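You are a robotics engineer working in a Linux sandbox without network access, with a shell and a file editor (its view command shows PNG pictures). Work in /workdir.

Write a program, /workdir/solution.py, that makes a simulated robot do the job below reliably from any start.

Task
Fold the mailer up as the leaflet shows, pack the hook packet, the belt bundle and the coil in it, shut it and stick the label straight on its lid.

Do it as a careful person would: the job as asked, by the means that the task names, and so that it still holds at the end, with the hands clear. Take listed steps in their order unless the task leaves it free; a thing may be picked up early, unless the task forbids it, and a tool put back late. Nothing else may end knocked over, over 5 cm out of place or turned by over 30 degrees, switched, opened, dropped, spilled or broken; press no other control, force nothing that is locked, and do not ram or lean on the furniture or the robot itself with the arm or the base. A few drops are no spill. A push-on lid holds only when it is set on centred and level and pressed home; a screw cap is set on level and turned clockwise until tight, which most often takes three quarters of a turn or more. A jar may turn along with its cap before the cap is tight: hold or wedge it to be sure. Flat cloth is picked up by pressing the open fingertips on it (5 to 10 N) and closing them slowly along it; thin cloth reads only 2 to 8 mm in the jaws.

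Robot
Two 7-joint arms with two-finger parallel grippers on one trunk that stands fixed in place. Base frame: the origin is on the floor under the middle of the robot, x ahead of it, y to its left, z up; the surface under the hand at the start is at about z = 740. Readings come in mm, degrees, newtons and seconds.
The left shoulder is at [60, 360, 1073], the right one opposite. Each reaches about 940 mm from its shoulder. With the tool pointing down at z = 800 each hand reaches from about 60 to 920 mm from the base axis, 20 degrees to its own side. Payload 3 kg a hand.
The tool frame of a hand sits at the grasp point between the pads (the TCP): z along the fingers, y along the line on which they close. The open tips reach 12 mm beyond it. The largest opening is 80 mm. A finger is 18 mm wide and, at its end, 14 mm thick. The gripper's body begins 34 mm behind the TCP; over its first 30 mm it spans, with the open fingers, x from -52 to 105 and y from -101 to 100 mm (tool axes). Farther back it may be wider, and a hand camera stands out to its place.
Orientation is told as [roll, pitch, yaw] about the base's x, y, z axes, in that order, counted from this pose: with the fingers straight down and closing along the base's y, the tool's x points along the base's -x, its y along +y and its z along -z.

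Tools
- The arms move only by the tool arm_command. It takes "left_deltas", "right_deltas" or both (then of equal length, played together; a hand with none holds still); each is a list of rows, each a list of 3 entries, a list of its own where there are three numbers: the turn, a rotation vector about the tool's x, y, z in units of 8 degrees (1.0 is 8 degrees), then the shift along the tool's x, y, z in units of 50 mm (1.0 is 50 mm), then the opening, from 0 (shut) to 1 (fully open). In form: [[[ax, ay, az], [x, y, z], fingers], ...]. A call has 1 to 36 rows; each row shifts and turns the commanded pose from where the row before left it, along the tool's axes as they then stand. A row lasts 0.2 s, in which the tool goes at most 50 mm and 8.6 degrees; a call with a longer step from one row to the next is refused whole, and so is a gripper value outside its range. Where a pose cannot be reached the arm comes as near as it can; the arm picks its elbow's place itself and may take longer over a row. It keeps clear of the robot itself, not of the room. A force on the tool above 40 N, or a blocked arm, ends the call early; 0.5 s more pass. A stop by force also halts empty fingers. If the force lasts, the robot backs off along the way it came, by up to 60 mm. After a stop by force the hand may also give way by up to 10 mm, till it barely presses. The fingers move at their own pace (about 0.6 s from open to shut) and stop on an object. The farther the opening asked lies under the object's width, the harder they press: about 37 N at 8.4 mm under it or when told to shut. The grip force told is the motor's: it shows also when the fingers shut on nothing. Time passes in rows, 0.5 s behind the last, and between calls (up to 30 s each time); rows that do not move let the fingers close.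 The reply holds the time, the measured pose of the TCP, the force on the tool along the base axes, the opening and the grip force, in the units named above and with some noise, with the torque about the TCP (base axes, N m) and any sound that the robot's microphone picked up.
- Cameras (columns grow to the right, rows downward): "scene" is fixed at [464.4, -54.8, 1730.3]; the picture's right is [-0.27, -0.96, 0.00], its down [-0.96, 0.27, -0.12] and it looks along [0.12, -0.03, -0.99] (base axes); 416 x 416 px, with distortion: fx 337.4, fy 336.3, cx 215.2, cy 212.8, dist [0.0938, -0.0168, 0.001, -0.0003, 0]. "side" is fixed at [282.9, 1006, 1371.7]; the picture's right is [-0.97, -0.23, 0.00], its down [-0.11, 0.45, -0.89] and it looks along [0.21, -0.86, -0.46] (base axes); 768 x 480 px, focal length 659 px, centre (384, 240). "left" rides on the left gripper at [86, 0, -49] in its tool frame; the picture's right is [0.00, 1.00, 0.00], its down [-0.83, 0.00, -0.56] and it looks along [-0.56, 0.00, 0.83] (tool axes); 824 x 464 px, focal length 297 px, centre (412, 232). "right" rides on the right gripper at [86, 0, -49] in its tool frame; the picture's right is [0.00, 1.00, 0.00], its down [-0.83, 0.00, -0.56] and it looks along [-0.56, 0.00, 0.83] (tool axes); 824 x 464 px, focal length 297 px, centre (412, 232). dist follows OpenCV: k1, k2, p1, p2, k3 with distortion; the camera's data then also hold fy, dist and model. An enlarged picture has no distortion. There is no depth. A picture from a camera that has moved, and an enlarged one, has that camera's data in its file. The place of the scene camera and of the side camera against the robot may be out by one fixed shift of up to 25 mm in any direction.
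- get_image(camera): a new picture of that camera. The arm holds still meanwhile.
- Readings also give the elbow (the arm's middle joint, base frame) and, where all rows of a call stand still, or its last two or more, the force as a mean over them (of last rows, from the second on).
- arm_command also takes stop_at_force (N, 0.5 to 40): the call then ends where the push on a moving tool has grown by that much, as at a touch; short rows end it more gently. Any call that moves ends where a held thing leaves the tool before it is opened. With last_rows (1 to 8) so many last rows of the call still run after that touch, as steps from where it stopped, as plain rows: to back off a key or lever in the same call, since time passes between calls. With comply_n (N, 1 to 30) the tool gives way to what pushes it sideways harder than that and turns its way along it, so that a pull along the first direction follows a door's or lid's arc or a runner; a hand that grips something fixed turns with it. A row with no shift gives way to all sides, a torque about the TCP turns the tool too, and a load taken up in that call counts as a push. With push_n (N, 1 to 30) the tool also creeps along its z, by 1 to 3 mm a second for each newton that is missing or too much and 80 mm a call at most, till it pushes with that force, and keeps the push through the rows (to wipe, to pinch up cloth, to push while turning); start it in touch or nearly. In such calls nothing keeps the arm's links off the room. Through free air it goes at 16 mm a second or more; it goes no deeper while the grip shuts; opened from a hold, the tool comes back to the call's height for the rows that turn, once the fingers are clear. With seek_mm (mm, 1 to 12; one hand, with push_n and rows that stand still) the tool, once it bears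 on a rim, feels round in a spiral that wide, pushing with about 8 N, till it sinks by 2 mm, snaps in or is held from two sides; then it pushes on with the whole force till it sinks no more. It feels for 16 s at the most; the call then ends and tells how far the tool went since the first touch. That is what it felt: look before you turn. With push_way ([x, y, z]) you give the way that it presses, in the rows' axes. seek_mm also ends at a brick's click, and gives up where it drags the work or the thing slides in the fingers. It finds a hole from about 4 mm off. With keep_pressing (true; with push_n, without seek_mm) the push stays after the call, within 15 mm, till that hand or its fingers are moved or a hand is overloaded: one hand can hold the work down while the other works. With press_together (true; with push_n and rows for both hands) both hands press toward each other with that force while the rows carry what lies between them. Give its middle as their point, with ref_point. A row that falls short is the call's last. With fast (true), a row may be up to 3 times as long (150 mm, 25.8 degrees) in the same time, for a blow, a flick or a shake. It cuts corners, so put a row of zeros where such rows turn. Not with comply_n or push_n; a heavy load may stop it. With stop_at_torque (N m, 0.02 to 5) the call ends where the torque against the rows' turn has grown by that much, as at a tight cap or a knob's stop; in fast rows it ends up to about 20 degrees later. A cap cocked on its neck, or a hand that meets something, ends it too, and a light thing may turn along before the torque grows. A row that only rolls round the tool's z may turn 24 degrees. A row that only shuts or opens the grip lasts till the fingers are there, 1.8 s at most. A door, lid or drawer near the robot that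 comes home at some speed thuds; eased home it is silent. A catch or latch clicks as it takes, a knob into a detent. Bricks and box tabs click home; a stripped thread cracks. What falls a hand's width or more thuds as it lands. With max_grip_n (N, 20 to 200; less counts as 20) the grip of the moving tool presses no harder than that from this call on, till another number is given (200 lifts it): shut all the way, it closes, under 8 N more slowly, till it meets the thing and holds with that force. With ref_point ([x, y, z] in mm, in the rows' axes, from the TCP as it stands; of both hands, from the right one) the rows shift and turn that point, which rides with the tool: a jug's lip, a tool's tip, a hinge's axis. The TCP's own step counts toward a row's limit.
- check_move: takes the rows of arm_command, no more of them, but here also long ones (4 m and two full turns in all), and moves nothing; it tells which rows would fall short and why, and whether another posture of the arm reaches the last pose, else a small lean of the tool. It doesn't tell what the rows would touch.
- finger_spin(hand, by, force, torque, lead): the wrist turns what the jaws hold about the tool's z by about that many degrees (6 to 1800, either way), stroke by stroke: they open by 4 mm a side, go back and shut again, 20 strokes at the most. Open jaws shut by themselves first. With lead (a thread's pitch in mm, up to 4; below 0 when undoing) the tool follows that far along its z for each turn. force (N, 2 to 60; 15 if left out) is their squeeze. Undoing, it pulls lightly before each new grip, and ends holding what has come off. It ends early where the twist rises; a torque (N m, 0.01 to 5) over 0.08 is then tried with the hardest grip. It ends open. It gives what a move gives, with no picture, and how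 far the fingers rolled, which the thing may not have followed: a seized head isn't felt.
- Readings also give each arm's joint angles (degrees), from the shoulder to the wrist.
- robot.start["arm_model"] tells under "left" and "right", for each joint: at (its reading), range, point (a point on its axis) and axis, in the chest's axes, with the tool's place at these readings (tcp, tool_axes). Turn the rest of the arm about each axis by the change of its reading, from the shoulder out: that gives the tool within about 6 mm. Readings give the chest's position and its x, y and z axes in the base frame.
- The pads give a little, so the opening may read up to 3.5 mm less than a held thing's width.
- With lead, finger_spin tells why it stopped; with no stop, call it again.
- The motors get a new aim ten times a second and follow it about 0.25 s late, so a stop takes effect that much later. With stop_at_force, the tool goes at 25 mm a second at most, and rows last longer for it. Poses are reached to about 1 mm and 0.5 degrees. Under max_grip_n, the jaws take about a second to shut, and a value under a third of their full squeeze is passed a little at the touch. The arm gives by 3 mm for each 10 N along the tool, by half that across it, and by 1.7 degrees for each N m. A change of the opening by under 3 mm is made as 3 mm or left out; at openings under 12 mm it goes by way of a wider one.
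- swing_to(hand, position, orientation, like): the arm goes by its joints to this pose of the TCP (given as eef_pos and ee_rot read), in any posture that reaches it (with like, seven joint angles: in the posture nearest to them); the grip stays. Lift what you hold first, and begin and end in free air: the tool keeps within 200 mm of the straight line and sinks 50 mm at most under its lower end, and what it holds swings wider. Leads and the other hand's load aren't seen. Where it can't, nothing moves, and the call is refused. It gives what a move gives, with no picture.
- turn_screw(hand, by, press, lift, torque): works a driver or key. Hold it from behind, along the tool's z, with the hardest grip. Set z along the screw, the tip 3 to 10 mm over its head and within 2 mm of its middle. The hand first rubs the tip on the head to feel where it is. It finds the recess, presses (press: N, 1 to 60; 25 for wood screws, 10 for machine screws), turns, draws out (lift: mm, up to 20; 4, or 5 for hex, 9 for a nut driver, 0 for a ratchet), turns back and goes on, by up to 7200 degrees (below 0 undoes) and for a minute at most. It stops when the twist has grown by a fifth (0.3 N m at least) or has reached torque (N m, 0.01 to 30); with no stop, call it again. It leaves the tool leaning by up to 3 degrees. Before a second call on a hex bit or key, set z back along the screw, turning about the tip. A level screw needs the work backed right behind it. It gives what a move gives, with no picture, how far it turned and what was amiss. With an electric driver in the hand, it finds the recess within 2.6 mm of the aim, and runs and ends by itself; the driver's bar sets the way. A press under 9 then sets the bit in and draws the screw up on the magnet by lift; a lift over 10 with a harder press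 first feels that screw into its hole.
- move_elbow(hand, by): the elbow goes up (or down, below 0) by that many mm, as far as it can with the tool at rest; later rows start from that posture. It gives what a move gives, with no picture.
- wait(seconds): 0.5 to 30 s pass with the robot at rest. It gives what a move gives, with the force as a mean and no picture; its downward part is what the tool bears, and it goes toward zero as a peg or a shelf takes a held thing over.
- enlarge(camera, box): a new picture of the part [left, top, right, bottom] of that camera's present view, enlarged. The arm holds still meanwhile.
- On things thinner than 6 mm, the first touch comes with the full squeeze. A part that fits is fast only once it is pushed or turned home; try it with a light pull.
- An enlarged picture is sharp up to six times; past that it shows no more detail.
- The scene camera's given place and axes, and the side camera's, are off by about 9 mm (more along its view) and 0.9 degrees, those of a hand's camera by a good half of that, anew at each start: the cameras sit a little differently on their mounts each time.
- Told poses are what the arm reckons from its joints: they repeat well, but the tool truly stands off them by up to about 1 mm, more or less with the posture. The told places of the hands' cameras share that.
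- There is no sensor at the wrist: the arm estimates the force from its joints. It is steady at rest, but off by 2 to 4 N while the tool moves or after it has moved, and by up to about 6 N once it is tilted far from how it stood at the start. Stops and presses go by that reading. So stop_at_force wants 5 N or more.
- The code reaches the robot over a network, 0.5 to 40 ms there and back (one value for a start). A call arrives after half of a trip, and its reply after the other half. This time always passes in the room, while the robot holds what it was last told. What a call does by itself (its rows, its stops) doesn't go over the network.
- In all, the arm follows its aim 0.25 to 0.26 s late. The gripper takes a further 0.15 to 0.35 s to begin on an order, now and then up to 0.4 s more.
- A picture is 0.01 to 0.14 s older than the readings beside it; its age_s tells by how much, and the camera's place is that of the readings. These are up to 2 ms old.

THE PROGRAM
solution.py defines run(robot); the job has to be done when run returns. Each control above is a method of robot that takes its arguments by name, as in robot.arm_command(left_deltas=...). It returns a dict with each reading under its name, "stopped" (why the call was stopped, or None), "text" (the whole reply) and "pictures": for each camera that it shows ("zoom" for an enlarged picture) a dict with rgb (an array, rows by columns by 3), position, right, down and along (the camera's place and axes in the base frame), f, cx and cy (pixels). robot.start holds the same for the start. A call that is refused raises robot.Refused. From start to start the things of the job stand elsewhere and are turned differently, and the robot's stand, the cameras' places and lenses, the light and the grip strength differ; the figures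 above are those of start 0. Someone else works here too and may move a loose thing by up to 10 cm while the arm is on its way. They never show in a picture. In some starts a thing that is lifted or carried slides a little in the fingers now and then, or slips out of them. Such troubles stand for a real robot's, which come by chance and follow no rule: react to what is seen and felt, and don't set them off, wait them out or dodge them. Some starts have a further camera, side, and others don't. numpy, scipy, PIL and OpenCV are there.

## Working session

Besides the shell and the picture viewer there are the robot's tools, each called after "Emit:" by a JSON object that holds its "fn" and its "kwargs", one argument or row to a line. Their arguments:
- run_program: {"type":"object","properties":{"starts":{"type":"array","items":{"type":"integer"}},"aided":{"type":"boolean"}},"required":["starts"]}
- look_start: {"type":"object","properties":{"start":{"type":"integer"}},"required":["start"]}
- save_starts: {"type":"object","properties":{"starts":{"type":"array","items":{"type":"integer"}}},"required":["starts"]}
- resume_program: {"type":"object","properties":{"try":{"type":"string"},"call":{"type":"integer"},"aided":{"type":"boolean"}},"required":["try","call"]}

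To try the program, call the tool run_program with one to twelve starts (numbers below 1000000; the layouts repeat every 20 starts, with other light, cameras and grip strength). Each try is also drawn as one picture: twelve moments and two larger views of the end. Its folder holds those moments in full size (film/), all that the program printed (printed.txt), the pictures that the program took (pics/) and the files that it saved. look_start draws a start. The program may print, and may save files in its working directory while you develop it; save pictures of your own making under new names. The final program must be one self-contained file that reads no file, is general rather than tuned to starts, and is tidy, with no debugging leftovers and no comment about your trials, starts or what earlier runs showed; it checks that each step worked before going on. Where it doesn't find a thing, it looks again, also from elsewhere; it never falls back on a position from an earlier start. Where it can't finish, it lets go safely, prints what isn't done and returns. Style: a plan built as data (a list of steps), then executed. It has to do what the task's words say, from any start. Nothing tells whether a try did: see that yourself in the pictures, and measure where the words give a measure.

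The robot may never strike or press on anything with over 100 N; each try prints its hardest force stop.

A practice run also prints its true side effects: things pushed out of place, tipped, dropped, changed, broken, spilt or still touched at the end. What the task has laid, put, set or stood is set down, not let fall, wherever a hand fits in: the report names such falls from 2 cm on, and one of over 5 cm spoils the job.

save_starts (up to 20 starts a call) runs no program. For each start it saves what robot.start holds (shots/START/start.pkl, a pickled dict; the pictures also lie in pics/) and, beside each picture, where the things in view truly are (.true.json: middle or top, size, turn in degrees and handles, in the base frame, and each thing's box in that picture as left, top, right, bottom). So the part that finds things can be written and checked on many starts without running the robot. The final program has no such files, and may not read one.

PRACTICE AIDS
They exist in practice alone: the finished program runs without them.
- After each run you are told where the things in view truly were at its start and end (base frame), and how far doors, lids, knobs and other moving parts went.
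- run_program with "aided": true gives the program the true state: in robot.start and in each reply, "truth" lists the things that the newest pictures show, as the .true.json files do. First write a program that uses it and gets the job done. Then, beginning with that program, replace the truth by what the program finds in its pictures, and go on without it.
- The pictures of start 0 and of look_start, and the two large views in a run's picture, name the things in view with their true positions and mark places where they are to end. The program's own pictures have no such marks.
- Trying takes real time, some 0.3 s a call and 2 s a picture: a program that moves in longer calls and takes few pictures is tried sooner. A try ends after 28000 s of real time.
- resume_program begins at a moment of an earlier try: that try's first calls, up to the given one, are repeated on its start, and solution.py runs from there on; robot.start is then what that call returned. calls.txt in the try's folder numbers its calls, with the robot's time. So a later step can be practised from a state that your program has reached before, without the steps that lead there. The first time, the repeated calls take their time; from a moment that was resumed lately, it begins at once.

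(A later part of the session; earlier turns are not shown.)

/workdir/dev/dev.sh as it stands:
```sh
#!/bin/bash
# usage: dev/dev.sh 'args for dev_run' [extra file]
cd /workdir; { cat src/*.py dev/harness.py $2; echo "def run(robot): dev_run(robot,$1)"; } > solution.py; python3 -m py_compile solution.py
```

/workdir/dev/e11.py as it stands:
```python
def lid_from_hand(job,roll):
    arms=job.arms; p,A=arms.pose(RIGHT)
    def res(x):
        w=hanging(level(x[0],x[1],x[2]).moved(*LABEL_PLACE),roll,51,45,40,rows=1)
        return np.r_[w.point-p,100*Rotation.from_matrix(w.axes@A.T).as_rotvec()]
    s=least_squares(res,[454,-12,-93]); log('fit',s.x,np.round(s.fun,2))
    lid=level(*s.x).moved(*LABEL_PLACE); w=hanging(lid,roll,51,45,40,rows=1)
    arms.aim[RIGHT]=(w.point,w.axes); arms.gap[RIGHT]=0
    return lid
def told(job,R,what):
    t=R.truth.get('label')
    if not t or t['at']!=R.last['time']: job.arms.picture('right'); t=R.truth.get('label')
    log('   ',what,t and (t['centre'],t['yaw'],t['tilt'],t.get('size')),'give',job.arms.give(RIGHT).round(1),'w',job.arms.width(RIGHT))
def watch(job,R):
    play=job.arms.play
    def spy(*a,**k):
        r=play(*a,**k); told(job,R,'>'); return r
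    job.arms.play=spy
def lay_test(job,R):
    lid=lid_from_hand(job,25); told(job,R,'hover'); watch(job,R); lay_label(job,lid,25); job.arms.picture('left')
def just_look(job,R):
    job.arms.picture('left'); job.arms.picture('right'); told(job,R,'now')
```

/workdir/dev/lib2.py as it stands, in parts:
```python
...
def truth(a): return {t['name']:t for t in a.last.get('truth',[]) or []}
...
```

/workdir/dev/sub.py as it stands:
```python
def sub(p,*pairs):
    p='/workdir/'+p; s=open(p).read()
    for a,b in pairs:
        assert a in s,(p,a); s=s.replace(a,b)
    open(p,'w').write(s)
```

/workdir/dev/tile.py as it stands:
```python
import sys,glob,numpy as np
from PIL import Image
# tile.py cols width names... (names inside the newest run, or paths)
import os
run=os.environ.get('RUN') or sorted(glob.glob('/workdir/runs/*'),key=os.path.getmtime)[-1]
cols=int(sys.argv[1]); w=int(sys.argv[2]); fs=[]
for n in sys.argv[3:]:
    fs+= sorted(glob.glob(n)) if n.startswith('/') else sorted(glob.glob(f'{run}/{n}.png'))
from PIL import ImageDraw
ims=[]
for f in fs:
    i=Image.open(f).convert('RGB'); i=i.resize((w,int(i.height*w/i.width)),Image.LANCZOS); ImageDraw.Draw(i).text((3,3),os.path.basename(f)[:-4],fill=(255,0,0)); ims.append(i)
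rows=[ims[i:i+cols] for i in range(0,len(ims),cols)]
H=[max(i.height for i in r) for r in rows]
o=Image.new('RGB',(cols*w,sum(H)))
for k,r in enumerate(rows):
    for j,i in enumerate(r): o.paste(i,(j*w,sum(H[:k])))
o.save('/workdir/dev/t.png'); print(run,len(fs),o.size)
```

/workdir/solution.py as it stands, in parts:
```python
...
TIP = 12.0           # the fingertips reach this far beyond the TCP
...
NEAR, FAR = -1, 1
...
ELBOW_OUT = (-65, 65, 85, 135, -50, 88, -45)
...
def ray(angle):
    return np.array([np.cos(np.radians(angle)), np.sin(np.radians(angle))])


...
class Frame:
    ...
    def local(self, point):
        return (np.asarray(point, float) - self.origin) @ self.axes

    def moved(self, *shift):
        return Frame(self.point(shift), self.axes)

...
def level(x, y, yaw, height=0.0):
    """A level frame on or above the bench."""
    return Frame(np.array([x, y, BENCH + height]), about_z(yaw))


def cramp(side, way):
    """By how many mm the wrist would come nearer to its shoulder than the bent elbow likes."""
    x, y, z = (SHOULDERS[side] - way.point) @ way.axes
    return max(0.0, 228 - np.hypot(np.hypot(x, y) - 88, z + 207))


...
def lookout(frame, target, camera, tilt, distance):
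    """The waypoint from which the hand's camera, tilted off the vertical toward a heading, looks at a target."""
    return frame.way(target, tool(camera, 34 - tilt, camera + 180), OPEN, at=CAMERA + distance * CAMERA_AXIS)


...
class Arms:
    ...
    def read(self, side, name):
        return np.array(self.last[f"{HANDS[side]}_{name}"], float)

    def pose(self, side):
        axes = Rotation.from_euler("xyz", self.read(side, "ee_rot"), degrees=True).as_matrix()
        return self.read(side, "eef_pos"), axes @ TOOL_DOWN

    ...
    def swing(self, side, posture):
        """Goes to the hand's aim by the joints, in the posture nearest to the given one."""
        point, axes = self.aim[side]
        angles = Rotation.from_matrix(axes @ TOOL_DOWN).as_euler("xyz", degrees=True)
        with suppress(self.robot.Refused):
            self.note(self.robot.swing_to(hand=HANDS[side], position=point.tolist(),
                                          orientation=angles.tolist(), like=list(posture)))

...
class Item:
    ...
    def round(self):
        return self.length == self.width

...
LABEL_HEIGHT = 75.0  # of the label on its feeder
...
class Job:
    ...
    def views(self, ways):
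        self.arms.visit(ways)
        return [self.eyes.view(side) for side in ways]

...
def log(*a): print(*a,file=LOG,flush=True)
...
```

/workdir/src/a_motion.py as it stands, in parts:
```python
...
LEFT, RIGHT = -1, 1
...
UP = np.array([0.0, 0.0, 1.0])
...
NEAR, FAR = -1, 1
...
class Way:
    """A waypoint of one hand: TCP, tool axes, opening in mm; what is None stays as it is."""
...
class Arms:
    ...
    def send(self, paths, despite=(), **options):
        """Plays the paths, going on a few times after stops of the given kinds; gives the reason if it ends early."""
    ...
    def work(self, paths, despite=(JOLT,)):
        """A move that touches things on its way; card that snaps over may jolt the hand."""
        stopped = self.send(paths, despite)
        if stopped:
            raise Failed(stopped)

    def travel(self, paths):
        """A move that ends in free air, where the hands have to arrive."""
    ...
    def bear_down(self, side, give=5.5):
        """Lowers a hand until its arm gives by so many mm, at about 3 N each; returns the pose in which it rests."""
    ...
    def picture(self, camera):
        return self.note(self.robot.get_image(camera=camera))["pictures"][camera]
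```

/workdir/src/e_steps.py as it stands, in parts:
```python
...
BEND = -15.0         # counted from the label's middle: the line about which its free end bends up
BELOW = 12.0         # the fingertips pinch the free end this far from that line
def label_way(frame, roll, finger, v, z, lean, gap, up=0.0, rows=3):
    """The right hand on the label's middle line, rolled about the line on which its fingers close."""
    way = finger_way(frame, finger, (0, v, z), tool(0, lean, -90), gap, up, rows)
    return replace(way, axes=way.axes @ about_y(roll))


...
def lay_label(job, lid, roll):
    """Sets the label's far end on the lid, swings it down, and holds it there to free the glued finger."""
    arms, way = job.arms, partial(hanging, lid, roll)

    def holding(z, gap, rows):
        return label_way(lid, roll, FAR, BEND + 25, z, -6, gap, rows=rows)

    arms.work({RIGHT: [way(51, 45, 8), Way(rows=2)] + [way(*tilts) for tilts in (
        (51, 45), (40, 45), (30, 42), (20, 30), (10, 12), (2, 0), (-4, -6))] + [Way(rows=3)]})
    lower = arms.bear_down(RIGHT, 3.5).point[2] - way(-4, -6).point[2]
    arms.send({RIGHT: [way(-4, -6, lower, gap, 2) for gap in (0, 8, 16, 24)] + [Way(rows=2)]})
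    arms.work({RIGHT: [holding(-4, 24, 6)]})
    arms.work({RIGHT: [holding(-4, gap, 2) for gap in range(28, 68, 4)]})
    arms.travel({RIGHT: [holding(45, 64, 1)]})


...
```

Emit:
{"fn": "resume_program", "kwargs": {
  "try": "108_start154",
  "call": 368,
  "aided": true
}}

```text
start 154: the program ran to its end; ended at 953 s after 2 calls; force stops 0; side effects: sample label is still touched; picture: runs/110_start154/film.png
truly, at the start (base frame, mm): mailer middle [604.0, -7.0, 741.0], turned 156.0 degrees; hook packet middle [704.0, 199.0, 748.0], turned -134.0 degrees; mailer inside top [602.0, -11.0, 743.0], turned 156.0 degrees; belt bundle middle [597.0, 343.0, 748.0], turned 29.0 degrees; coil middle [433.0, 246.0, 748.0], turned 62.0 degrees; label middle [431.0, -437.0, 815.0], turned -127.0 degrees; mailer left lid wing middle [640.0, -215.0, 741.0], turned to 0.0 degrees (shut 90.0, open 0.0); mailer tuck flap middle [499.0, -244.0, 741.0], turned to -0.0 degrees (shut 90.0, open 0.0); mailer lid middle [532.0, -168.0, 741.0], turned to -0.0 degrees (shut 90.0, open 0.0); mailer left back ear middle [681.0, -137.0, 741.0], turned to 0.0 degrees (shut 90.0, open 0.0); mailer back wall middle [568.0, -88.0, 741.0], turned to -0.0 degrees (shut 90.0, open 0.0); mailer right lid wing middle [425.0, -120.0, 741.0], turned to 0.0 degrees (shut 90.0, open 0.0); label feeder middle [461.0, -461.0, 777.0], turned -127.0 degrees; mailer right front ear middle [526.0, 122.0, 741.0], turned to -0.0 degrees (shut 90.0, open 0.0); mailer left outer wall middle [730.0, -63.0, 741.0], turned to -0.0 degrees (shut 90.0, open 0.0); mailer right back ear middle [455.0, -37.0, 741.0], turned to 0.0 degrees (shut 90.0, open 0.0)
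truly, at the end (base frame, mm): label middle [470.0, -31.0, 828.0], turned -85.0 degrees; mailer lid middle [452.0, -13.0, 809.0], turned to 91.1 degrees (shut 90.0, open 0.0); mailer tuck flap middle [400.0, -12.0, 776.0], turned to 88.5 degrees (shut 90.0, open 0.0); mailer front wall middle [397.0, -11.0, 776.0], turned to 89.4 degrees (shut 90.0, open 0.0); mailer back wall middle [505.0, -15.0, 776.0], turned to 91.0 degrees (shut 90.0, open 0.0); mailer right wall top middle [448.0, -113.0, 811.0], turned to 82.4 degrees (shut 90.0, open 0.0); mailer right lid wing middle [450.0, -104.0, 783.0], turned to 93.1 degrees (shut 90.0, open 0.0); mailer right inner wall middle [448.0, -110.0, 777.0], turned to 97.0 degrees (shut 90.0, open 0.0); mailer right outer wall middle [448.0, -117.0, 776.0], turned to 89.6 degrees (shut 90.0, open 0.0); mailer left wall top middle [455.0, 87.0, 811.0], turned to 87.9 degrees (shut 90.0, open 0.0); mailer left inner wall middle [455.0, 83.0, 777.0], turned to 91.5 degrees (shut 90.0, open 0.0); mailer left outer wall middle [455.0, 90.0, 776.0], turned to 89.6 degrees (shut 90.0, open 0.0); label feeder middle [461.0, -461.0, 777.0], turned -127.0 degrees
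truly, parts that move: mailer left lid wing turns from 90 (shut) to 0 (open) degrees: 0 at the start, 0 to 94.2 on the way, 94.2 at the end; mailer tuck flap turns from 90 (shut) to 0 (open) degrees: -0 at the start, -0 to 88.5 on the way, 88.5 at the end; mailer lid turns from 90 (shut) to 0 (open) degrees: -0 at the start, -0 to 91.5 on the way, 91.1 at the end; mailer left back ear turns from 90 (shut) to 0 (open) degrees: 0 at the start, 0 to 0 on the way, 0 at the end; mailer back wall turns from 90 (shut) to 0 (open) degrees: -0 at the start, -0 to 91.1 on the way, 91 at the end; mailer right lid wing turns from 90 (shut) to 0 (open) degrees: 0 at the start, 0 to 93.2 on the way, 93.1 at the end; mailer right front ear turns from 90 (shut) to 0 (open) degrees: -0 at the start, -0 to 89.5 on the way, 89.5 at the end; mailer left outer wall turns from 90 (shut) to 0 (open) degrees: -0 at the start, -0 to 89.6 on the way, 89.6 at the end
ok to step 19
```

```bash
cd /workdir; cat runs/110_start154/log.txt | cut -c1-220; ls runs/110_start154/pics runs/109_start154/pics; python3 dev/tile.py 2 824 /workdir/runs/110_start154/pics/*_left.png /workdir/runs/110_start154/pics/*_right.png
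```

```text
    now ([470.0, -31.0, 828.0], -85.0, 11, [60.0, 90.0, 0.0]) give [0. 0. 0.] w 24.3
!! ok to step 19
runs/109_start154/pics:
417_left.json
417_left.png
424_left.json
424_left.png

runs/110_start154/pics:
422_left.json
422_left.png
423_right.json
423_right.png
/workdir/runs/110_start154 2 (1648, 464)
```

View /workdir/dev/t.png

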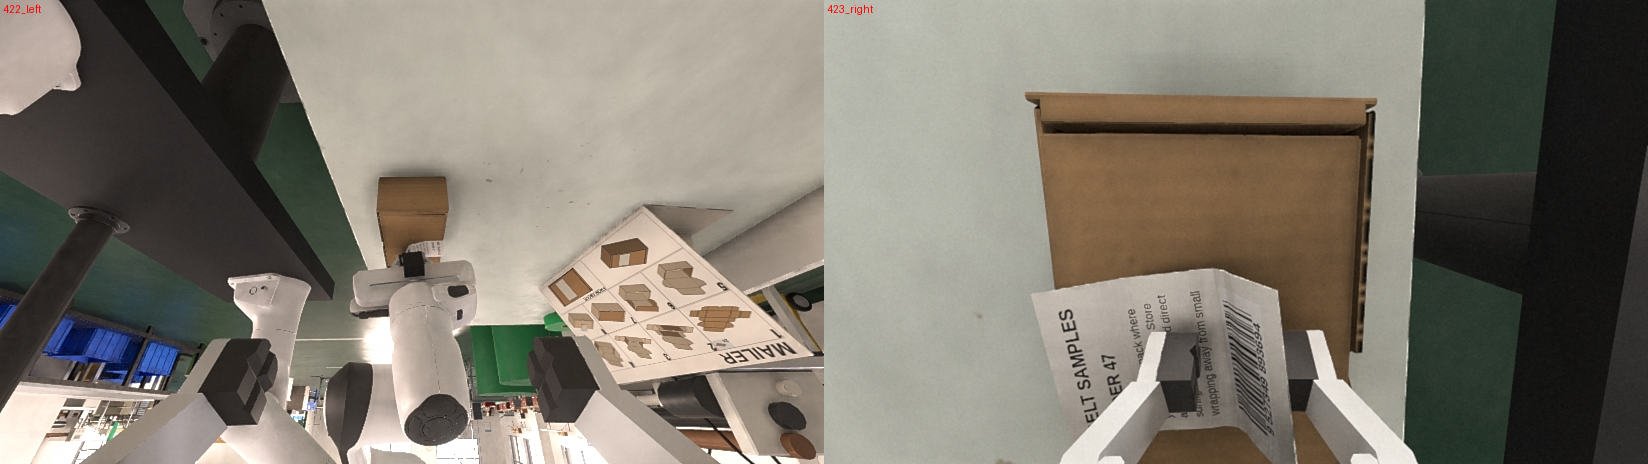

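Emit:
{"fn": "resume_program", "kwargs": {
  "try": "108_start154",
  "call": 367,
  "aided": true
}}

```text
start 154: the program ran to its end; ended at 951 s after 2 calls; force stops 0; side effects: sample label is still touched; picture: runs/111_start154/film.png
truly, at the start (base frame, mm): mailer middle [604.0, -7.0, 741.0], turned 156.0 degrees; hook packet middle [704.0, 199.0, 748.0], turned -134.0 degrees; mailer inside top [602.0, -11.0, 743.0], turned 156.0 degrees; belt bundle middle [597.0, 343.0, 748.0], turned 29.0 degrees; coil middle [433.0, 246.0, 748.0], turned 62.0 degrees; label middle [431.0, -437.0, 815.0], turned -127.0 degrees; mailer left lid wing middle [640.0, -215.0, 741.0], turned to 0.0 degrees (shut 90.0, open 0.0); mailer tuck flap middle [499.0, -244.0, 741.0], turned to -0.0 degrees (shut 90.0, open 0.0); mailer lid middle [532.0, -168.0, 741.0], turned to -0.0 degrees (shut 90.0, open 0.0); mailer left back ear middle [681.0, -137.0, 741.0], turned to 0.0 degrees (shut 90.0, open 0.0); mailer back wall middle [568.0, -88.0, 741.0], turned to -0.0 degrees (shut 90.0, open 0.0); mailer right lid wing middle [425.0, -120.0, 741.0], turned to 0.0 degrees (shut 90.0, open 0.0); label feeder middle [461.0, -461.0, 777.0], turned -127.0 degrees; mailer right front ear middle [526.0, 122.0, 741.0], turned to -0.0 degrees (shut 90.0, open 0.0); mailer left outer wall middle [730.0, -63.0, 741.0], turned to -0.0 degrees (shut 90.0, open 0.0); mailer right back ear middle [455.0, -37.0, 741.0], turned to 0.0 degrees (shut 90.0, open 0.0)
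truly, at the end (base frame, mm): label middle [462.0, -34.0, 824.0], turned -92.0 degrees; mailer lid middle [449.0, -13.0, 808.0], turned to 91.5 degrees (shut 90.0, open 0.0); mailer tuck flap middle [397.0, -11.0, 775.0], turned to 88.1 degrees (shut 90.0, open 0.0); mailer front wall middle [394.0, -11.0, 776.0], turned to 89.3 degrees (shut 90.0, open 0.0); mailer right wall top middle [444.0, -113.0, 811.0], turned to 82.4 degrees (shut 90.0, open 0.0); mailer right lid wing middle [446.0, -104.0, 783.0], turned to 93.2 degrees (shut 90.0, open 0.0); mailer back wall middle [502.0, -16.0, 776.0], turned to 91.1 degrees (shut 90.0, open 0.0); mailer right inner wall middle [444.0, -110.0, 777.0], turned to 97.0 degrees (shut 90.0, open 0.0); mailer right outer wall middle [444.0, -117.0, 776.0], turned to 89.6 degrees (shut 90.0, open 0.0); mailer left wall top middle [453.0, 87.0, 811.0], turned to 87.9 degrees (shut 90.0, open 0.0); mailer left inner wall middle [453.0, 83.0, 777.0], turned to 91.5 degrees (shut 90.0, open 0.0); mailer left outer wall middle [453.0, 90.0, 776.0], turned to 89.6 degrees (shut 90.0, open 0.0); label feeder middle [461.0, -461.0, 777.0], turned -127.0 degrees
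truly, parts that move: mailer left lid wing turns from 90 (shut) to 0 (open) degrees: 0 at the start, 0 to 94.2 on the way, 94.2 at the end; mailer tuck flap turns from 90 (shut) to 0 (open) degrees: -0 at the start, -0 to 88.2 on the way, 88.1 at the end; mailer lid turns from 90 (shut) to 0 (open) degrees: -0 at the start, -0 to 91.5 on the way, 91.5 at the end; mailer left back ear turns from 90 (shut) to 0 (open) degrees: 0 at the start, 0 to 0 on the way, 0 at the end; mailer back wall turns from 90 (shut) to 0 (open) degrees: -0 at the start, -0 to 91.1 on the way, 91.1 at the end; mailer right lid wing turns from 90 (shut) to 0 (open) degrees: 0 at the start, 0 to 93.2 on the way, 93.2 at the end; mailer right front ear turns from 90 (shut) to 0 (open) degrees: -0 at the start, -0 to 89.5 on the way, 89.5 at the end; mailer left outer wall turns from 90 (shut) to 0 (open) degrees: -0 at the start, -0 to 89.6 on the way, 89.6 at the end
ok to step 19
```

```bash
cd /workdir && cat >> dev/e11.py <<'E'
def lagging(job,late):
    play=job.arms.play
    def slow(rows,**k):
        poses=rows.get(RIGHT)
        if poses and late and any(p[2]!=job.arms.gap[RIGHT] for p in poses):
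            gaps=[job.arms.gap[RIGHT]]*late+[p[2] for p in poses]; poses=poses+[poses[-1]]*late
            poses=[(p[0],p[1],g) for p,g in zip(poses,gaps)]
            if len(poses)>36: play({RIGHT:poses[:36]},**k); poses=poses[36:]
            rows={RIGHT:poses}
        return play(rows,**k)
    job.arms.play=slow
def lay_direct(job, lid, roll):
    arms, way = job.arms, partial(hanging, lid, roll)
    arms.work({RIGHT: [way(51, 45, 8), Way(rows=2)] + [way(*tilts) for tilts in (
        (51, 45), (40, 45), (30, 42), (20, 30), (10, 12), (2, 0), (-4, -6))] + [Way(rows=3)]})
    arms.bear_down(RIGHT, 4.5)
    point, axes = arms.aim[RIGHT]
    away = axes[:, 1] * np.sign(axes[:, 1] @ lid.axes[:, 1])
    arms.work({RIGHT: [Way(point - gap / 2 * away, gap=gap, rows=2) for gap in range(4, 28, 4)]+[Way(rows=2)]})
    arms.work({RIGHT: [Way(point - gap / 2 * away, gap=gap, rows=2) for gap in range(28, 52, 4)]})
    arms.travel({RIGHT: [Way(arms.aim[RIGHT][0] + 50 * UP)]})
def lay_with(f,late):
    def g(job,R):
        lid=lid_from_hand(job,25); lagging(job,late); watch(job,R); f(job,lid,25); job.arms.picture('right')
    return g
E
dev/dev.sh 'first=99,before=lay_with(lay_direct,2)' dev/e11.py
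```

```text
(no output)
```

Emit:
{"fn": "resume_program", "kwargs": {
  "try": "108_start154",
  "call": 365,
  "aided": true
}}

```text
start 154: the program ran to its end; ended at 958 s after 6 calls; force stops 0; side effects: none; picture: runs/112_start154/film.png
truly, at the start (base frame, mm): mailer middle [604.0, -7.0, 741.0], turned 156.0 degrees; hook packet middle [704.0, 199.0, 748.0], turned -134.0 degrees; mailer inside top [602.0, -11.0, 743.0], turned 156.0 degrees; belt bundle middle [597.0, 343.0, 748.0], turned 29.0 degrees; coil middle [433.0, 246.0, 748.0], turned 62.0 degrees; label middle [431.0, -437.0, 815.0], turned -127.0 degrees; mailer left lid wing middle [640.0, -215.0, 741.0], turned to 0.0 degrees (shut 90.0, open 0.0); mailer tuck flap middle [499.0, -244.0, 741.0], turned to -0.0 degrees (shut 90.0, open 0.0); mailer lid middle [532.0, -168.0, 741.0], turned to -0.0 degrees (shut 90.0, open 0.0); mailer left back ear middle [681.0, -137.0, 741.0], turned to 0.0 degrees (shut 90.0, open 0.0); mailer back wall middle [568.0, -88.0, 741.0], turned to -0.0 degrees (shut 90.0, open 0.0); mailer right lid wing middle [425.0, -120.0, 741.0], turned to 0.0 degrees (shut 90.0, open 0.0); label feeder middle [461.0, -461.0, 777.0], turned -127.0 degrees; mailer right front ear middle [526.0, 122.0, 741.0], turned to -0.0 degrees (shut 90.0, open 0.0); mailer left outer wall middle [730.0, -63.0, 741.0], turned to -0.0 degrees (shut 90.0, open 0.0); mailer right back ear middle [455.0, -37.0, 741.0], turned to 0.0 degrees (shut 90.0, open 0.0)
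truly, at the end (base frame, mm): label middle [449.0, -34.0, 812.0], turned -91.0 degrees; mailer lid middle [449.0, -14.0, 810.0], turned to 89.6 degrees (shut 90.0, open 0.0); mailer tuck flap middle [397.0, -12.0, 778.0], turned to 90.1 degrees (shut 90.0, open 0.0); mailer front wall middle [394.0, -12.0, 776.0], turned to 89.4 degrees (shut 90.0, open 0.0); mailer right wall top middle [446.0, -114.0, 811.0], turned to 82.4 degrees (shut 90.0, open 0.0); mailer right lid wing middle [447.0, -104.0, 785.0], turned to 93.1 degrees (shut 90.0, open 0.0); mailer right inner wall middle [446.0, -110.0, 777.0], turned to 97.0 degrees (shut 90.0, open 0.0); mailer right outer wall middle [446.0, -117.0, 776.0], turned to 89.6 degrees (shut 90.0, open 0.0); mailer back wall middle [502.0, -15.0, 776.0], turned to 90.9 degrees (shut 90.0, open 0.0); mailer left wall top middle [451.0, 87.0, 811.0], turned to 87.9 degrees (shut 90.0, open 0.0); mailer left lid wing middle [452.0, 77.0, 785.0], turned to 94.2 degrees (shut 90.0, open 0.0); mailer left inner wall middle [451.0, 83.0, 777.0], turned to 91.5 degrees (shut 90.0, open 0.0); mailer left outer wall middle [451.0, 90.0, 776.0], turned to 89.6 degrees (shut 90.0, open 0.0); label feeder middle [461.0, -461.0, 777.0], turned -127.0 degrees
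truly, parts that move: mailer left lid wing turns from 90 (shut) to 0 (open) degrees: 0 at the start, 0 to 94.2 on the way, 94.2 at the end; mailer tuck flap turns from 90 (shut) to 0 (open) degrees: -0 at the start, -0 to 90.1 on the way, 90.1 at the end; mailer lid turns from 90 (shut) to 0 (open) degrees: -0 at the start, -0 to 91.5 on the way, 89.6 at the end; mailer left back ear turns from 90 (shut) to 0 (open) degrees: 0 at the start, 0 to 0 on the way, 0 at the end; mailer back wall turns from 90 (shut) to 0 (open) degrees: -0 at the start, -0 to 91.1 on the way, 90.9 at the end; mailer right lid wing turns from 90 (shut) to 0 (open) degrees: 0 at the start, 0 to 93.2 on the way, 93.1 at the end; mailer right front ear turns from 90 (shut) to 0 (open) degrees: -0 at the start, -0 to 89.5 on the way, 89.5 at the end; mailer left outer wall turns from 90 (shut) to 0 (open) degrees: -0 at the start, -0 to 89.6 on the way, 89.6 at the end
ok to step 19
```

```bash
cd /workdir; cat $(ls -d runs/*|tail -1)/log.txt | cut -c1-130 | sed 's/J\[[^]]*\]//; s/, \[60.0, 90.0, 0.0\]//'; dev/dev.sh 'first=99,before=lay_with(lay_label,2)' dev/e11.py
```

```text
fit [444.6200476  -12.8375996  -92.32523899] [ 0.   -0.    0.51  0.23  0.07  0.  ]
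  1 948.6 slow:1997/spy R[1,0,5] w0.3  fr=89 ba=91 li=92 fl=88 Lw=94 Lo=90 Lt=88 Li=92 Rw=93 Rfe=90 Ro=9
    > ([462.0, -34.0, 824.0], -92.0, 3) give [0.7 0.2 1. ] w 0.3
  2 950.0 slow:1997/spy R[-1,-4,16] w0.3 m4  
    > ([462.0, -34.0, 824.0], -92.0, 3) give [0.7 0.2 4.4] w 0.3
  3 953.8 slow:1997/spy R[1,-1,1] w24.3  
    > ([450.0, -34.0, 823.0], -92.0, 1) give [ 0.3 -0.1 -0.6] w 24.3
  4 957.1 slow:1997/spy R[0,-2,3] w47.5  li=90 fl=90
    > ([449.0, -34.0, 812.0], -91.0, 1) give [ 0.1 -0.1  0.1] w 47.5
  5 958.2 slow:1997/spy R[1,0,1] w47.5  
    > ([449.0, -34.0, 812.0], -91.0, 1) give [ 0.7 -0.4 -0.7] w 47.5
!! ok to step 19
```

Emit:
{"fn": "resume_program", "kwargs": {
  "try": "108_start154",
  "call": 365,
  "aided": true
}}

```text
start 154: the program ran to its end; ended at 961 s after 7 calls; force stops 0; side effects: none; picture: runs/113_start154/film.png
truly, at the start (base frame, mm): mailer middle [604.0, -7.0, 741.0], turned 156.0 degrees; hook packet middle [704.0, 199.0, 748.0], turned -134.0 degrees; mailer inside top [602.0, -11.0, 743.0], turned 156.0 degrees; belt bundle middle [597.0, 343.0, 748.0], turned 29.0 degrees; coil middle [433.0, 246.0, 748.0], turned 62.0 degrees; label middle [431.0, -437.0, 815.0], turned -127.0 degrees; mailer left lid wing middle [640.0, -215.0, 741.0], turned to 0.0 degrees (shut 90.0, open 0.0); mailer tuck flap middle [499.0, -244.0, 741.0], turned to -0.0 degrees (shut 90.0, open 0.0); mailer lid middle [532.0, -168.0, 741.0], turned to -0.0 degrees (shut 90.0, open 0.0); mailer left back ear middle [681.0, -137.0, 741.0], turned to 0.0 degrees (shut 90.0, open 0.0); mailer back wall middle [568.0, -88.0, 741.0], turned to -0.0 degrees (shut 90.0, open 0.0); mailer right lid wing middle [425.0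, -120.0, 741.0], turned to 0.0 degrees (shut 90.0, open 0.0); label feeder middle [461.0, -461.0, 777.0], turned -127.0 degrees; mailer right front ear middle [526.0, 122.0, 741.0], turned to -0.0 degrees (shut 90.0, open 0.0); mailer left outer wall middle [730.0, -63.0, 741.0], turned to -0.0 degrees (shut 90.0, open 0.0); mailer right back ear middle [455.0, -37.0, 741.0], turned to 0.0 degrees (shut 90.0, open 0.0)
truly, at the end (base frame, mm): label middle [454.0, -34.0, 810.0], turned -92.0 degrees; mailer lid middle [454.0, -14.0, 808.0], turned to 91.3 degrees (shut 90.0, open 0.0); mailer tuck flap middle [403.0, -11.0, 775.0], turned to 88.3 degrees (shut 90.0, open 0.0); mailer front wall middle [400.0, -11.0, 776.0], turned to 89.3 degrees (shut 90.0, open 0.0); mailer right wall top middle [449.0, -114.0, 811.0], turned to 82.5 degrees (shut 90.0, open 0.0); mailer right lid wing middle [451.0, -104.0, 783.0], turned to 93.1 degrees (shut 90.0, open 0.0); mailer right inner wall middle [449.0, -110.0, 777.0], turned to 96.8 degrees (shut 90.0, open 0.0); mailer back wall middle [507.0, -17.0, 776.0], turned to 91.1 degrees (shut 90.0, open 0.0); mailer right outer wall middle [449.0, -117.0, 776.0], turned to 89.6 degrees (shut 90.0, open 0.0); mailer left wall top middle [459.0, 86.0, 811.0], turned to 87.9 degrees (shut 90.0, open 0.0); mailer left lid wing middle [460.0, 76.0, 783.0], turned to 94.2 degrees (shut 90.0, open 0.0); mailer left inner wall middle [459.0, 82.0, 777.0], turned to 91.5 degrees (shut 90.0, open 0.0); mailer left outer wall middle [459.0, 90.0, 776.0], turned to 89.6 degrees (shut 90.0, open 0.0); label feeder middle [461.0, -461.0, 777.0], turned -127.0 degrees
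truly, parts that move: mailer left lid wing turns from 90 (shut) to 0 (open) degrees: 0 at the start, 0 to 94.2 on the way, 94.2 at the end; mailer tuck flap turns from 90 (shut) to 0 (open) degrees: -0 at the start, -0 to 88.3 on the way, 88.3 at the end; mailer lid turns from 90 (shut) to 0 (open) degrees: -0 at the start, -0 to 91.5 on the way, 91.3 at the end; mailer left back ear turns from 90 (shut) to 0 (open) degrees: 0 at the start, 0 to 0 on the way, 0 at the end; mailer back wall turns from 90 (shut) to 0 (open) degrees: -0 at the start, -0 to 91.1 on the way, 91.1 at the end; mailer right lid wing turns from 90 (shut) to 0 (open) degrees: 0 at the start, 0 to 93.2 on the way, 93.1 at the end; mailer right front ear turns from 90 (shut) to 0 (open) degrees: -0 at the start, -0 to 89.5 on the way, 89.5 at the end; mailer left outer wall turns from 90 (shut) to 0 (open) degrees: -0 at the start, -0 to 89.6 on the way, 89.6 at the end
ok to step 19
```

```bash
cd /workdir; cat $(ls -d runs/*|tail -1)/log.txt | cut -c1-130 | sed 's/J\[[^]]*\]//; s/, \[60.0, 90.0, 0.0\]//'
```

```text
fit [444.6200476  -12.8375996  -92.32523899] [ 0.   -0.    0.51  0.23  0.07  0.  ]
  1 948.6 slow:1997/spy R[2,-1,5] w0.3  fr=89 ba=91 li=92 fl=88 Lw=94 Lo=90 Lt=88 Li=92 Rw=93 Rfe=90 Ro=
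    > ([461.0, -34.0, 824.0], -92.0, 3) give [0.5 0.2 1.2] w 0.3
  2 950.0 slow:1997/spy R[0,-2,10] w0.3 m3  
    > ([461.0, -34.0, 824.0], -92.0, 3) give [0.5 0.3 3.4] w 0.3
  3 953.0 slow:1997/spy R[0,-2,1] w24.3  
    > ([466.0, -34.0, 831.0], -92.0, 22) give [ 0.7  0.3 -0. ] w 24.3
  4 954.7 slow:1997/spy R[-1,-8,22] w24.0 m7  
    > ([467.0, -34.0, 827.0], -92.0, 5) give [1.2 0.3 6.6] w 24.0
  5 959.6 slow:1997/spy R[3,0,15] w64.0 m6  
    > ([455.0, -33.0, 811.0], -92.0, 3) give [3.  0.8 5.6] w 64.0
  6 960.8 slow:1997/spy R[0,-2,0] w63.7  
    > ([454.0, -34.0, 810.0], -92.0, 2) give [ 1.4 -0.7  0. ] w 63.7
!! ok to step 19
```

```bash
cd /workdir && cat >> dev/e11.py <<'E'
def lay4(job, lid, roll):
    arms, way = job.arms, partial(hanging, lid, roll)
    def holding(z, gap, rows):
        return label_way(lid, roll, FAR, BEND + 8, z, -6, gap, rows=rows)
    arms.work({RIGHT: [way(51, 45, 8), Way(rows=2)] + [way(*tilts) for tilts in (
        (51, 45), (40, 45), (30, 42), (20, 30), (10, 12), (2, 0), (-4, -6))] + [Way(rows=3)]})
    arms.send({RIGHT: [arms.bear_down(RIGHT, 3.5), Way(rows=2), Way(gap=8, rows=2), Way(gap=16, rows=4)]})
    arms.work({RIGHT: [holding(-4, 16, 6)]})
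    arms.work({RIGHT: [holding(-4, gap, 2) for gap in range(20, 52, 4)]})
    arms.travel({RIGHT: [holding(45, 48, 1)]})
E
echo 'cd /workdir; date; cat $(ls -d runs/*|tail -1)/log.txt | cut -c1-130 | sed "s/J\[[^]]*\]//; s/, \[60.0, 90.0, 0.0\]//"' > dev/show.sh; dev/dev.sh 'first=99,before=lay_with(lay4,2)' dev/e11.py
```

```text
(no output)
```

Emit:
{"fn": "resume_program", "kwargs": {
  "try": "108_start154",
  "call": 365,
  "aided": true
}}

```text
start 154: the program ran to its end; ended at 961 s after 7 calls; force stops 0; side effects: none; picture: runs/114_start154/film.png
truly, at the start (base frame, mm): mailer middle [604.0, -7.0, 741.0], turned 156.0 degrees; hook packet middle [704.0, 199.0, 748.0], turned -134.0 degrees; mailer inside top [602.0, -11.0, 743.0], turned 156.0 degrees; belt bundle middle [597.0, 343.0, 748.0], turned 29.0 degrees; coil middle [433.0, 246.0, 748.0], turned 62.0 degrees; label middle [431.0, -437.0, 815.0], turned -127.0 degrees; mailer left lid wing middle [640.0, -215.0, 741.0], turned to 0.0 degrees (shut 90.0, open 0.0); mailer tuck flap middle [499.0, -244.0, 741.0], turned to -0.0 degrees (shut 90.0, open 0.0); mailer lid middle [532.0, -168.0, 741.0], turned to -0.0 degrees (shut 90.0, open 0.0); mailer left back ear middle [681.0, -137.0, 741.0], turned to 0.0 degrees (shut 90.0, open 0.0); mailer back wall middle [568.0, -88.0, 741.0], turned to -0.0 degrees (shut 90.0, open 0.0); mailer right lid wing middle [425.0, -120.0, 741.0], turned to 0.0 degrees (shut 90.0, open 0.0); label feeder middle [461.0, -461.0, 777.0], turned -127.0 degrees; mailer right front ear middle [526.0, 122.0, 741.0], turned to -0.0 degrees (shut 90.0, open 0.0); mailer left outer wall middle [730.0, -63.0, 741.0], turned to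 -0.0 degrees (shut 90.0, open 0.0); mailer right back ear middle [455.0, -37.0, 741.0], turned to 0.0 degrees (shut 90.0, open 0.0)
truly, at the end (base frame, mm): label middle [446.0, -32.0, 810.0], turned -92.0 degrees; mailer lid middle [448.0, -11.0, 808.0], turned to 91.4 degrees (shut 90.0, open 0.0); mailer front wall middle [393.0, -9.0, 776.0], turned to 89.3 degrees (shut 90.0, open 0.0); mailer tuck flap middle [396.0, -9.0, 775.0], turned to 88.2 degrees (shut 90.0, open 0.0); mailer right wall top middle [444.0, -111.0, 811.0], turned to 82.5 degrees (shut 90.0, open 0.0); mailer right lid wing middle [446.0, -101.0, 783.0], turned to 93.1 degrees (shut 90.0, open 0.0); mailer right inner wall middle [444.0, -107.0, 777.0], turned to 96.9 degrees (shut 90.0, open 0.0); mailer back wall middle [501.0, -13.0, 776.0], turned to 91.1 degrees (shut 90.0, open 0.0); mailer right outer wall middle [444.0, -114.0, 776.0], turned to 89.6 degrees (shut 90.0, open 0.0); mailer left wall top middle [451.0, 89.0, 811.0], turned to 87.9 degrees (shut 90.0, open 0.0); mailer left lid wing middle [453.0, 79.0, 783.0], turned to 94.2 degrees (shut 90.0, open 0.0); mailer left inner wall middle [451.0, 86.0, 777.0], turned to 91.5 degrees (shut 90.0, open 0.0); mailer left outer wall middle [451.0, 93.0, 776.0], turned to 89.6 degrees (shut 90.0, open 0.0); label feeder middle [461.0, -461.0, 777.0], turned -127.0 degrees
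truly, parts that move: mailer left lid wing turns from 90 (shut) to 0 (open) degrees: 0 at the start, 0 to 94.2 on the way, 94.2 at the end; mailer tuck flap turns from 90 (shut) to 0 (open) degrees: -0 at the start, -0 to 89 on the way, 88.2 at the end; mailer lid turns from 90 (shut) to 0 (open) degrees: -0 at the start, -0 to 91.5 on the way, 91.4 at the end; mailer left back ear turns from 90 (shut) to 0 (open) degrees: 0 at the start, 0 to 0 on the way, 0 at the end; mailer back wall turns from 90 (shut) to 0 (open) degrees: -0 at the start, -0 to 91.1 on the way, 91.1 at the end; mailer right lid wing turns from 90 (shut) to 0 (open) degrees: 0 at the start, 0 to 93.2 on the way, 93.1 at the end; mailer right front ear turns from 90 (shut) to 0 (open) degrees: -0 at the start, -0 to 89.5 on the way, 89.5 at the end; mailer left outer wall turns from 90 (shut) to 0 (open) degrees: -0 at the start, -0 to 89.6 on the way, 89.6 at the end
ok to step 19
```

```bash
bash /workdir/dev/show.sh
```

```text
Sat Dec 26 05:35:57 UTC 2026
fit [444.6200476  -12.8375996  -92.32523899] [ 0.   -0.    0.51  0.23  0.07  0.  ]
  1 948.6 slow:1997/spy R[-1,1,5] w0.3  fr=89 ba=91 li=92 fl=88 Lw=94 Lo=90 Lt=88 Li=92 Rw=93 Rfe=90 Ro=
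    > ([461.0, -33.0, 824.0], -92.0, 3) give [0.3 0.4 1. ] w 0.3
  2 950.0 slow:1997/spy R[0,-2,14] w0.3 m3  
    > ([461.0, -33.0, 824.0], -92.0, 3) give [0.3 0.4 3.4] w 0.3
  3 953.6 slow:1997/spy R[1,1,1] w15.9  
    > ([459.0, -33.0, 825.0], -92.0, 2) give [0.2 0.3 0. ] w 15.9
  4 955.3 slow:1997/spy R[2,-4,17] w15.9 m6  
    > ([458.0, -33.0, 824.0], -92.0, 3) give [1.8 0.1 5.4] w 15.9
  5 959.5 slow:1997/spy R[5,0,15] w48.6 m6  
    > ([447.0, -32.0, 811.0], -92.0, 3) give [2.8 1.5 4.9] w 48.6
  6 960.6 slow:1997/spy R[0,-2,0] w48.3  
    > ([446.0, -32.0, 810.0], -92.0, 3) give [ 0.9 -0.4  0.5] w 48.3
!! ok to step 19
```

```bash
cd /workdir && python3 - <<'E'
exec(open('/workdir/dev/sub.py').read())
sub('src/e_steps.py',
("return label_way(lid, roll, FAR, BEND + 25, z, -6, gap, rows=rows)","return label_way(lid, roll, FAR, BEND + 8, z, -6, gap, rows=rows)"),
("""    lower = arms.bear_down(RIGHT, 3.5).point[2] - way(-4, -6).point[2]
    arms.send({RIGHT: [way(-4, -6, lower, gap, 2) for gap in (0, 8, 16, 24)] + [Way(rows=2)]})
    arms.work({RIGHT: [holding(-4, 24, 6)]})
    arms.work({RIGHT: [holding(-4, gap, 2) for gap in range(28, 68, 4)]})
    arms.travel({RIGHT: [holding(45, 64, 1)]})
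""","""    arms.send({RIGHT: [arms.bear_down(RIGHT, 3.5), Way(rows=2), Way(gap=8, rows=2), Way(gap=16, rows=4)]})
    arms.work({RIGHT: [holding(-4, 16, 6)]})
    arms.work({RIGHT: [holding(-4, gap, 2) for gap in range(20, 56, 4)]})
    arms.travel({RIGHT: [holding(45, 52, 1)]})
"""))
E
cat dev/e11.py | sed -n '/^def lagging/,/job.arms.play=slow/p' > dev/e12.py
cat >> dev/e12.py <<'E'
def stress(job,R):
    arms=job.arms; rng=np.random.default_rng(int(abs(R.start['right_eef_pos'][0])*10))
    arms.swing(RIGHT,ELBOW_OUT)
    for c in (-90,180,-10):
        if 'label' in R.truth: break
        job.views({RIGHT:lookout(level(560,-390,0,75),(0,0,0),c,20,340)})
    true=lambda: level(*R.truth['label']['centre'][:2],R.truth['label']['yaw'],LABEL_HEIGHT)
    job.views({RIGHT:lookout(true(),(0,0,0),0,30,200)}); label0=true(); lean=28; play=arms.play
    roll = min((0, 15, 25, 35, 45), key=lambda roll: cramp(RIGHT, label_way(label0, roll, NEAR, -58, 30, lean, 46, TIP)))
    pinch = (BEND, 0) + (BELOW + TIP) * ray(90 + lean)
    def at():
        t=R.truth['label']
        if t['at']!=R.last['time']: arms.picture('right'); t=R.truth['label']
        return '(%.0f,%.0f,t%d)'%(*label0.local(t['centre'])[1:],t['tilt'])
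    def tip(v,z,rows=1): return replace(label_way(label0,roll,NEAR,v,z+TIP,0,0,TIP,rows))
    first=rng.integers(2)
    arms.work({RIGHT:[label_way(label0,roll,NEAR,-45,60,lean,46,TIP,1),label_way(label0,roll,NEAR,-58,30,lean,46,TIP,1),Way(rows=2)]})
    for k in range(6):
        kind='AB'[(k+first)%2]; late=int(rng.integers(0,3)); dv,dz=rng.uniform(-1.5,1.5),rng.uniform(-1,1); label=label0.moved(0,dv,dz)
        def way(v, z, gap=46, rows=3): return label_way(label, roll, NEAR, v, z, lean, gap, TIP, rows)
        def bent(back,gap=46,rows=3): return way(*pinch+back*ray(180+lean),gap,rows)
        arms.work({RIGHT: [way(v, z) for v, z in ((-58, 12), (-58, -7), (-44, -7), (-44, 0), (-42.5, 8), (-40, 15))] + [way(-36, 19.5), bent(8)]+[bent(-2,rows=6)]*(kind=='B')})
        a=at(); lagging(job,late)
        if kind=='A': arms.work({RIGHT: [bent(8,gap) for gap in (38, 31, 24, 16)] + [Way(rows=2)]})
        else: arms.work({RIGHT: [bent(-2,gap) for gap in (38, 31, 24, 18, 12)] + [Way(rows=2),bent(6,12,5),Way(rows=2)]})
        arms.play=play; b=at()
        if k==5 or label0.local(R.truth['label']['centre'])[2]>16 or not b.endswith('t0)') and k>=3:
            arms.work({RIGHT: [Way(gap=gap, rows=2) for gap in (8, 0)] + [Way(rows=4)]}); c=at()
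            arms.work({RIGHT: [way(-14, 43, 0, 4), way(2, 68, 0, 4), way(30, 120, 0, 6)]})
            at(); t=R.truth['label']; p,A=arms.pose(RIGHT)
            log('CYCLE',kind,'late',late,'%.1f %.1f'%(dv,dz),a,b,c,'PEELED',np.round((np.array(t['centre'])-p)@A).tolist(),'roll',roll); return
        arms.work({RIGHT: [way(-45,19,16),way(-60,19,16)]})
        log('CYCLE',kind,'late',late,'%.1f %.1f'%(dv,dz),a,b,at())
        if abs(label0.local(R.truth['label']['centre'])[1])>4: return
        if not b.endswith('t0)') or b!=a:
            arms.work({RIGHT:[tip(-40,25)]+[tip(v,z,r) for v in (12,-7) for z,r in ((5,2),(-2,4),(5,1))]+[tip(-30,30),way(-58,30,rows=1)]})
        else: arms.work({RIGHT:[way(-60,19,46),Way(rows=2)]})
E
dev/dev.sh 'first=99,before=stress' dev/e12.py
```

```text
(no output)
```

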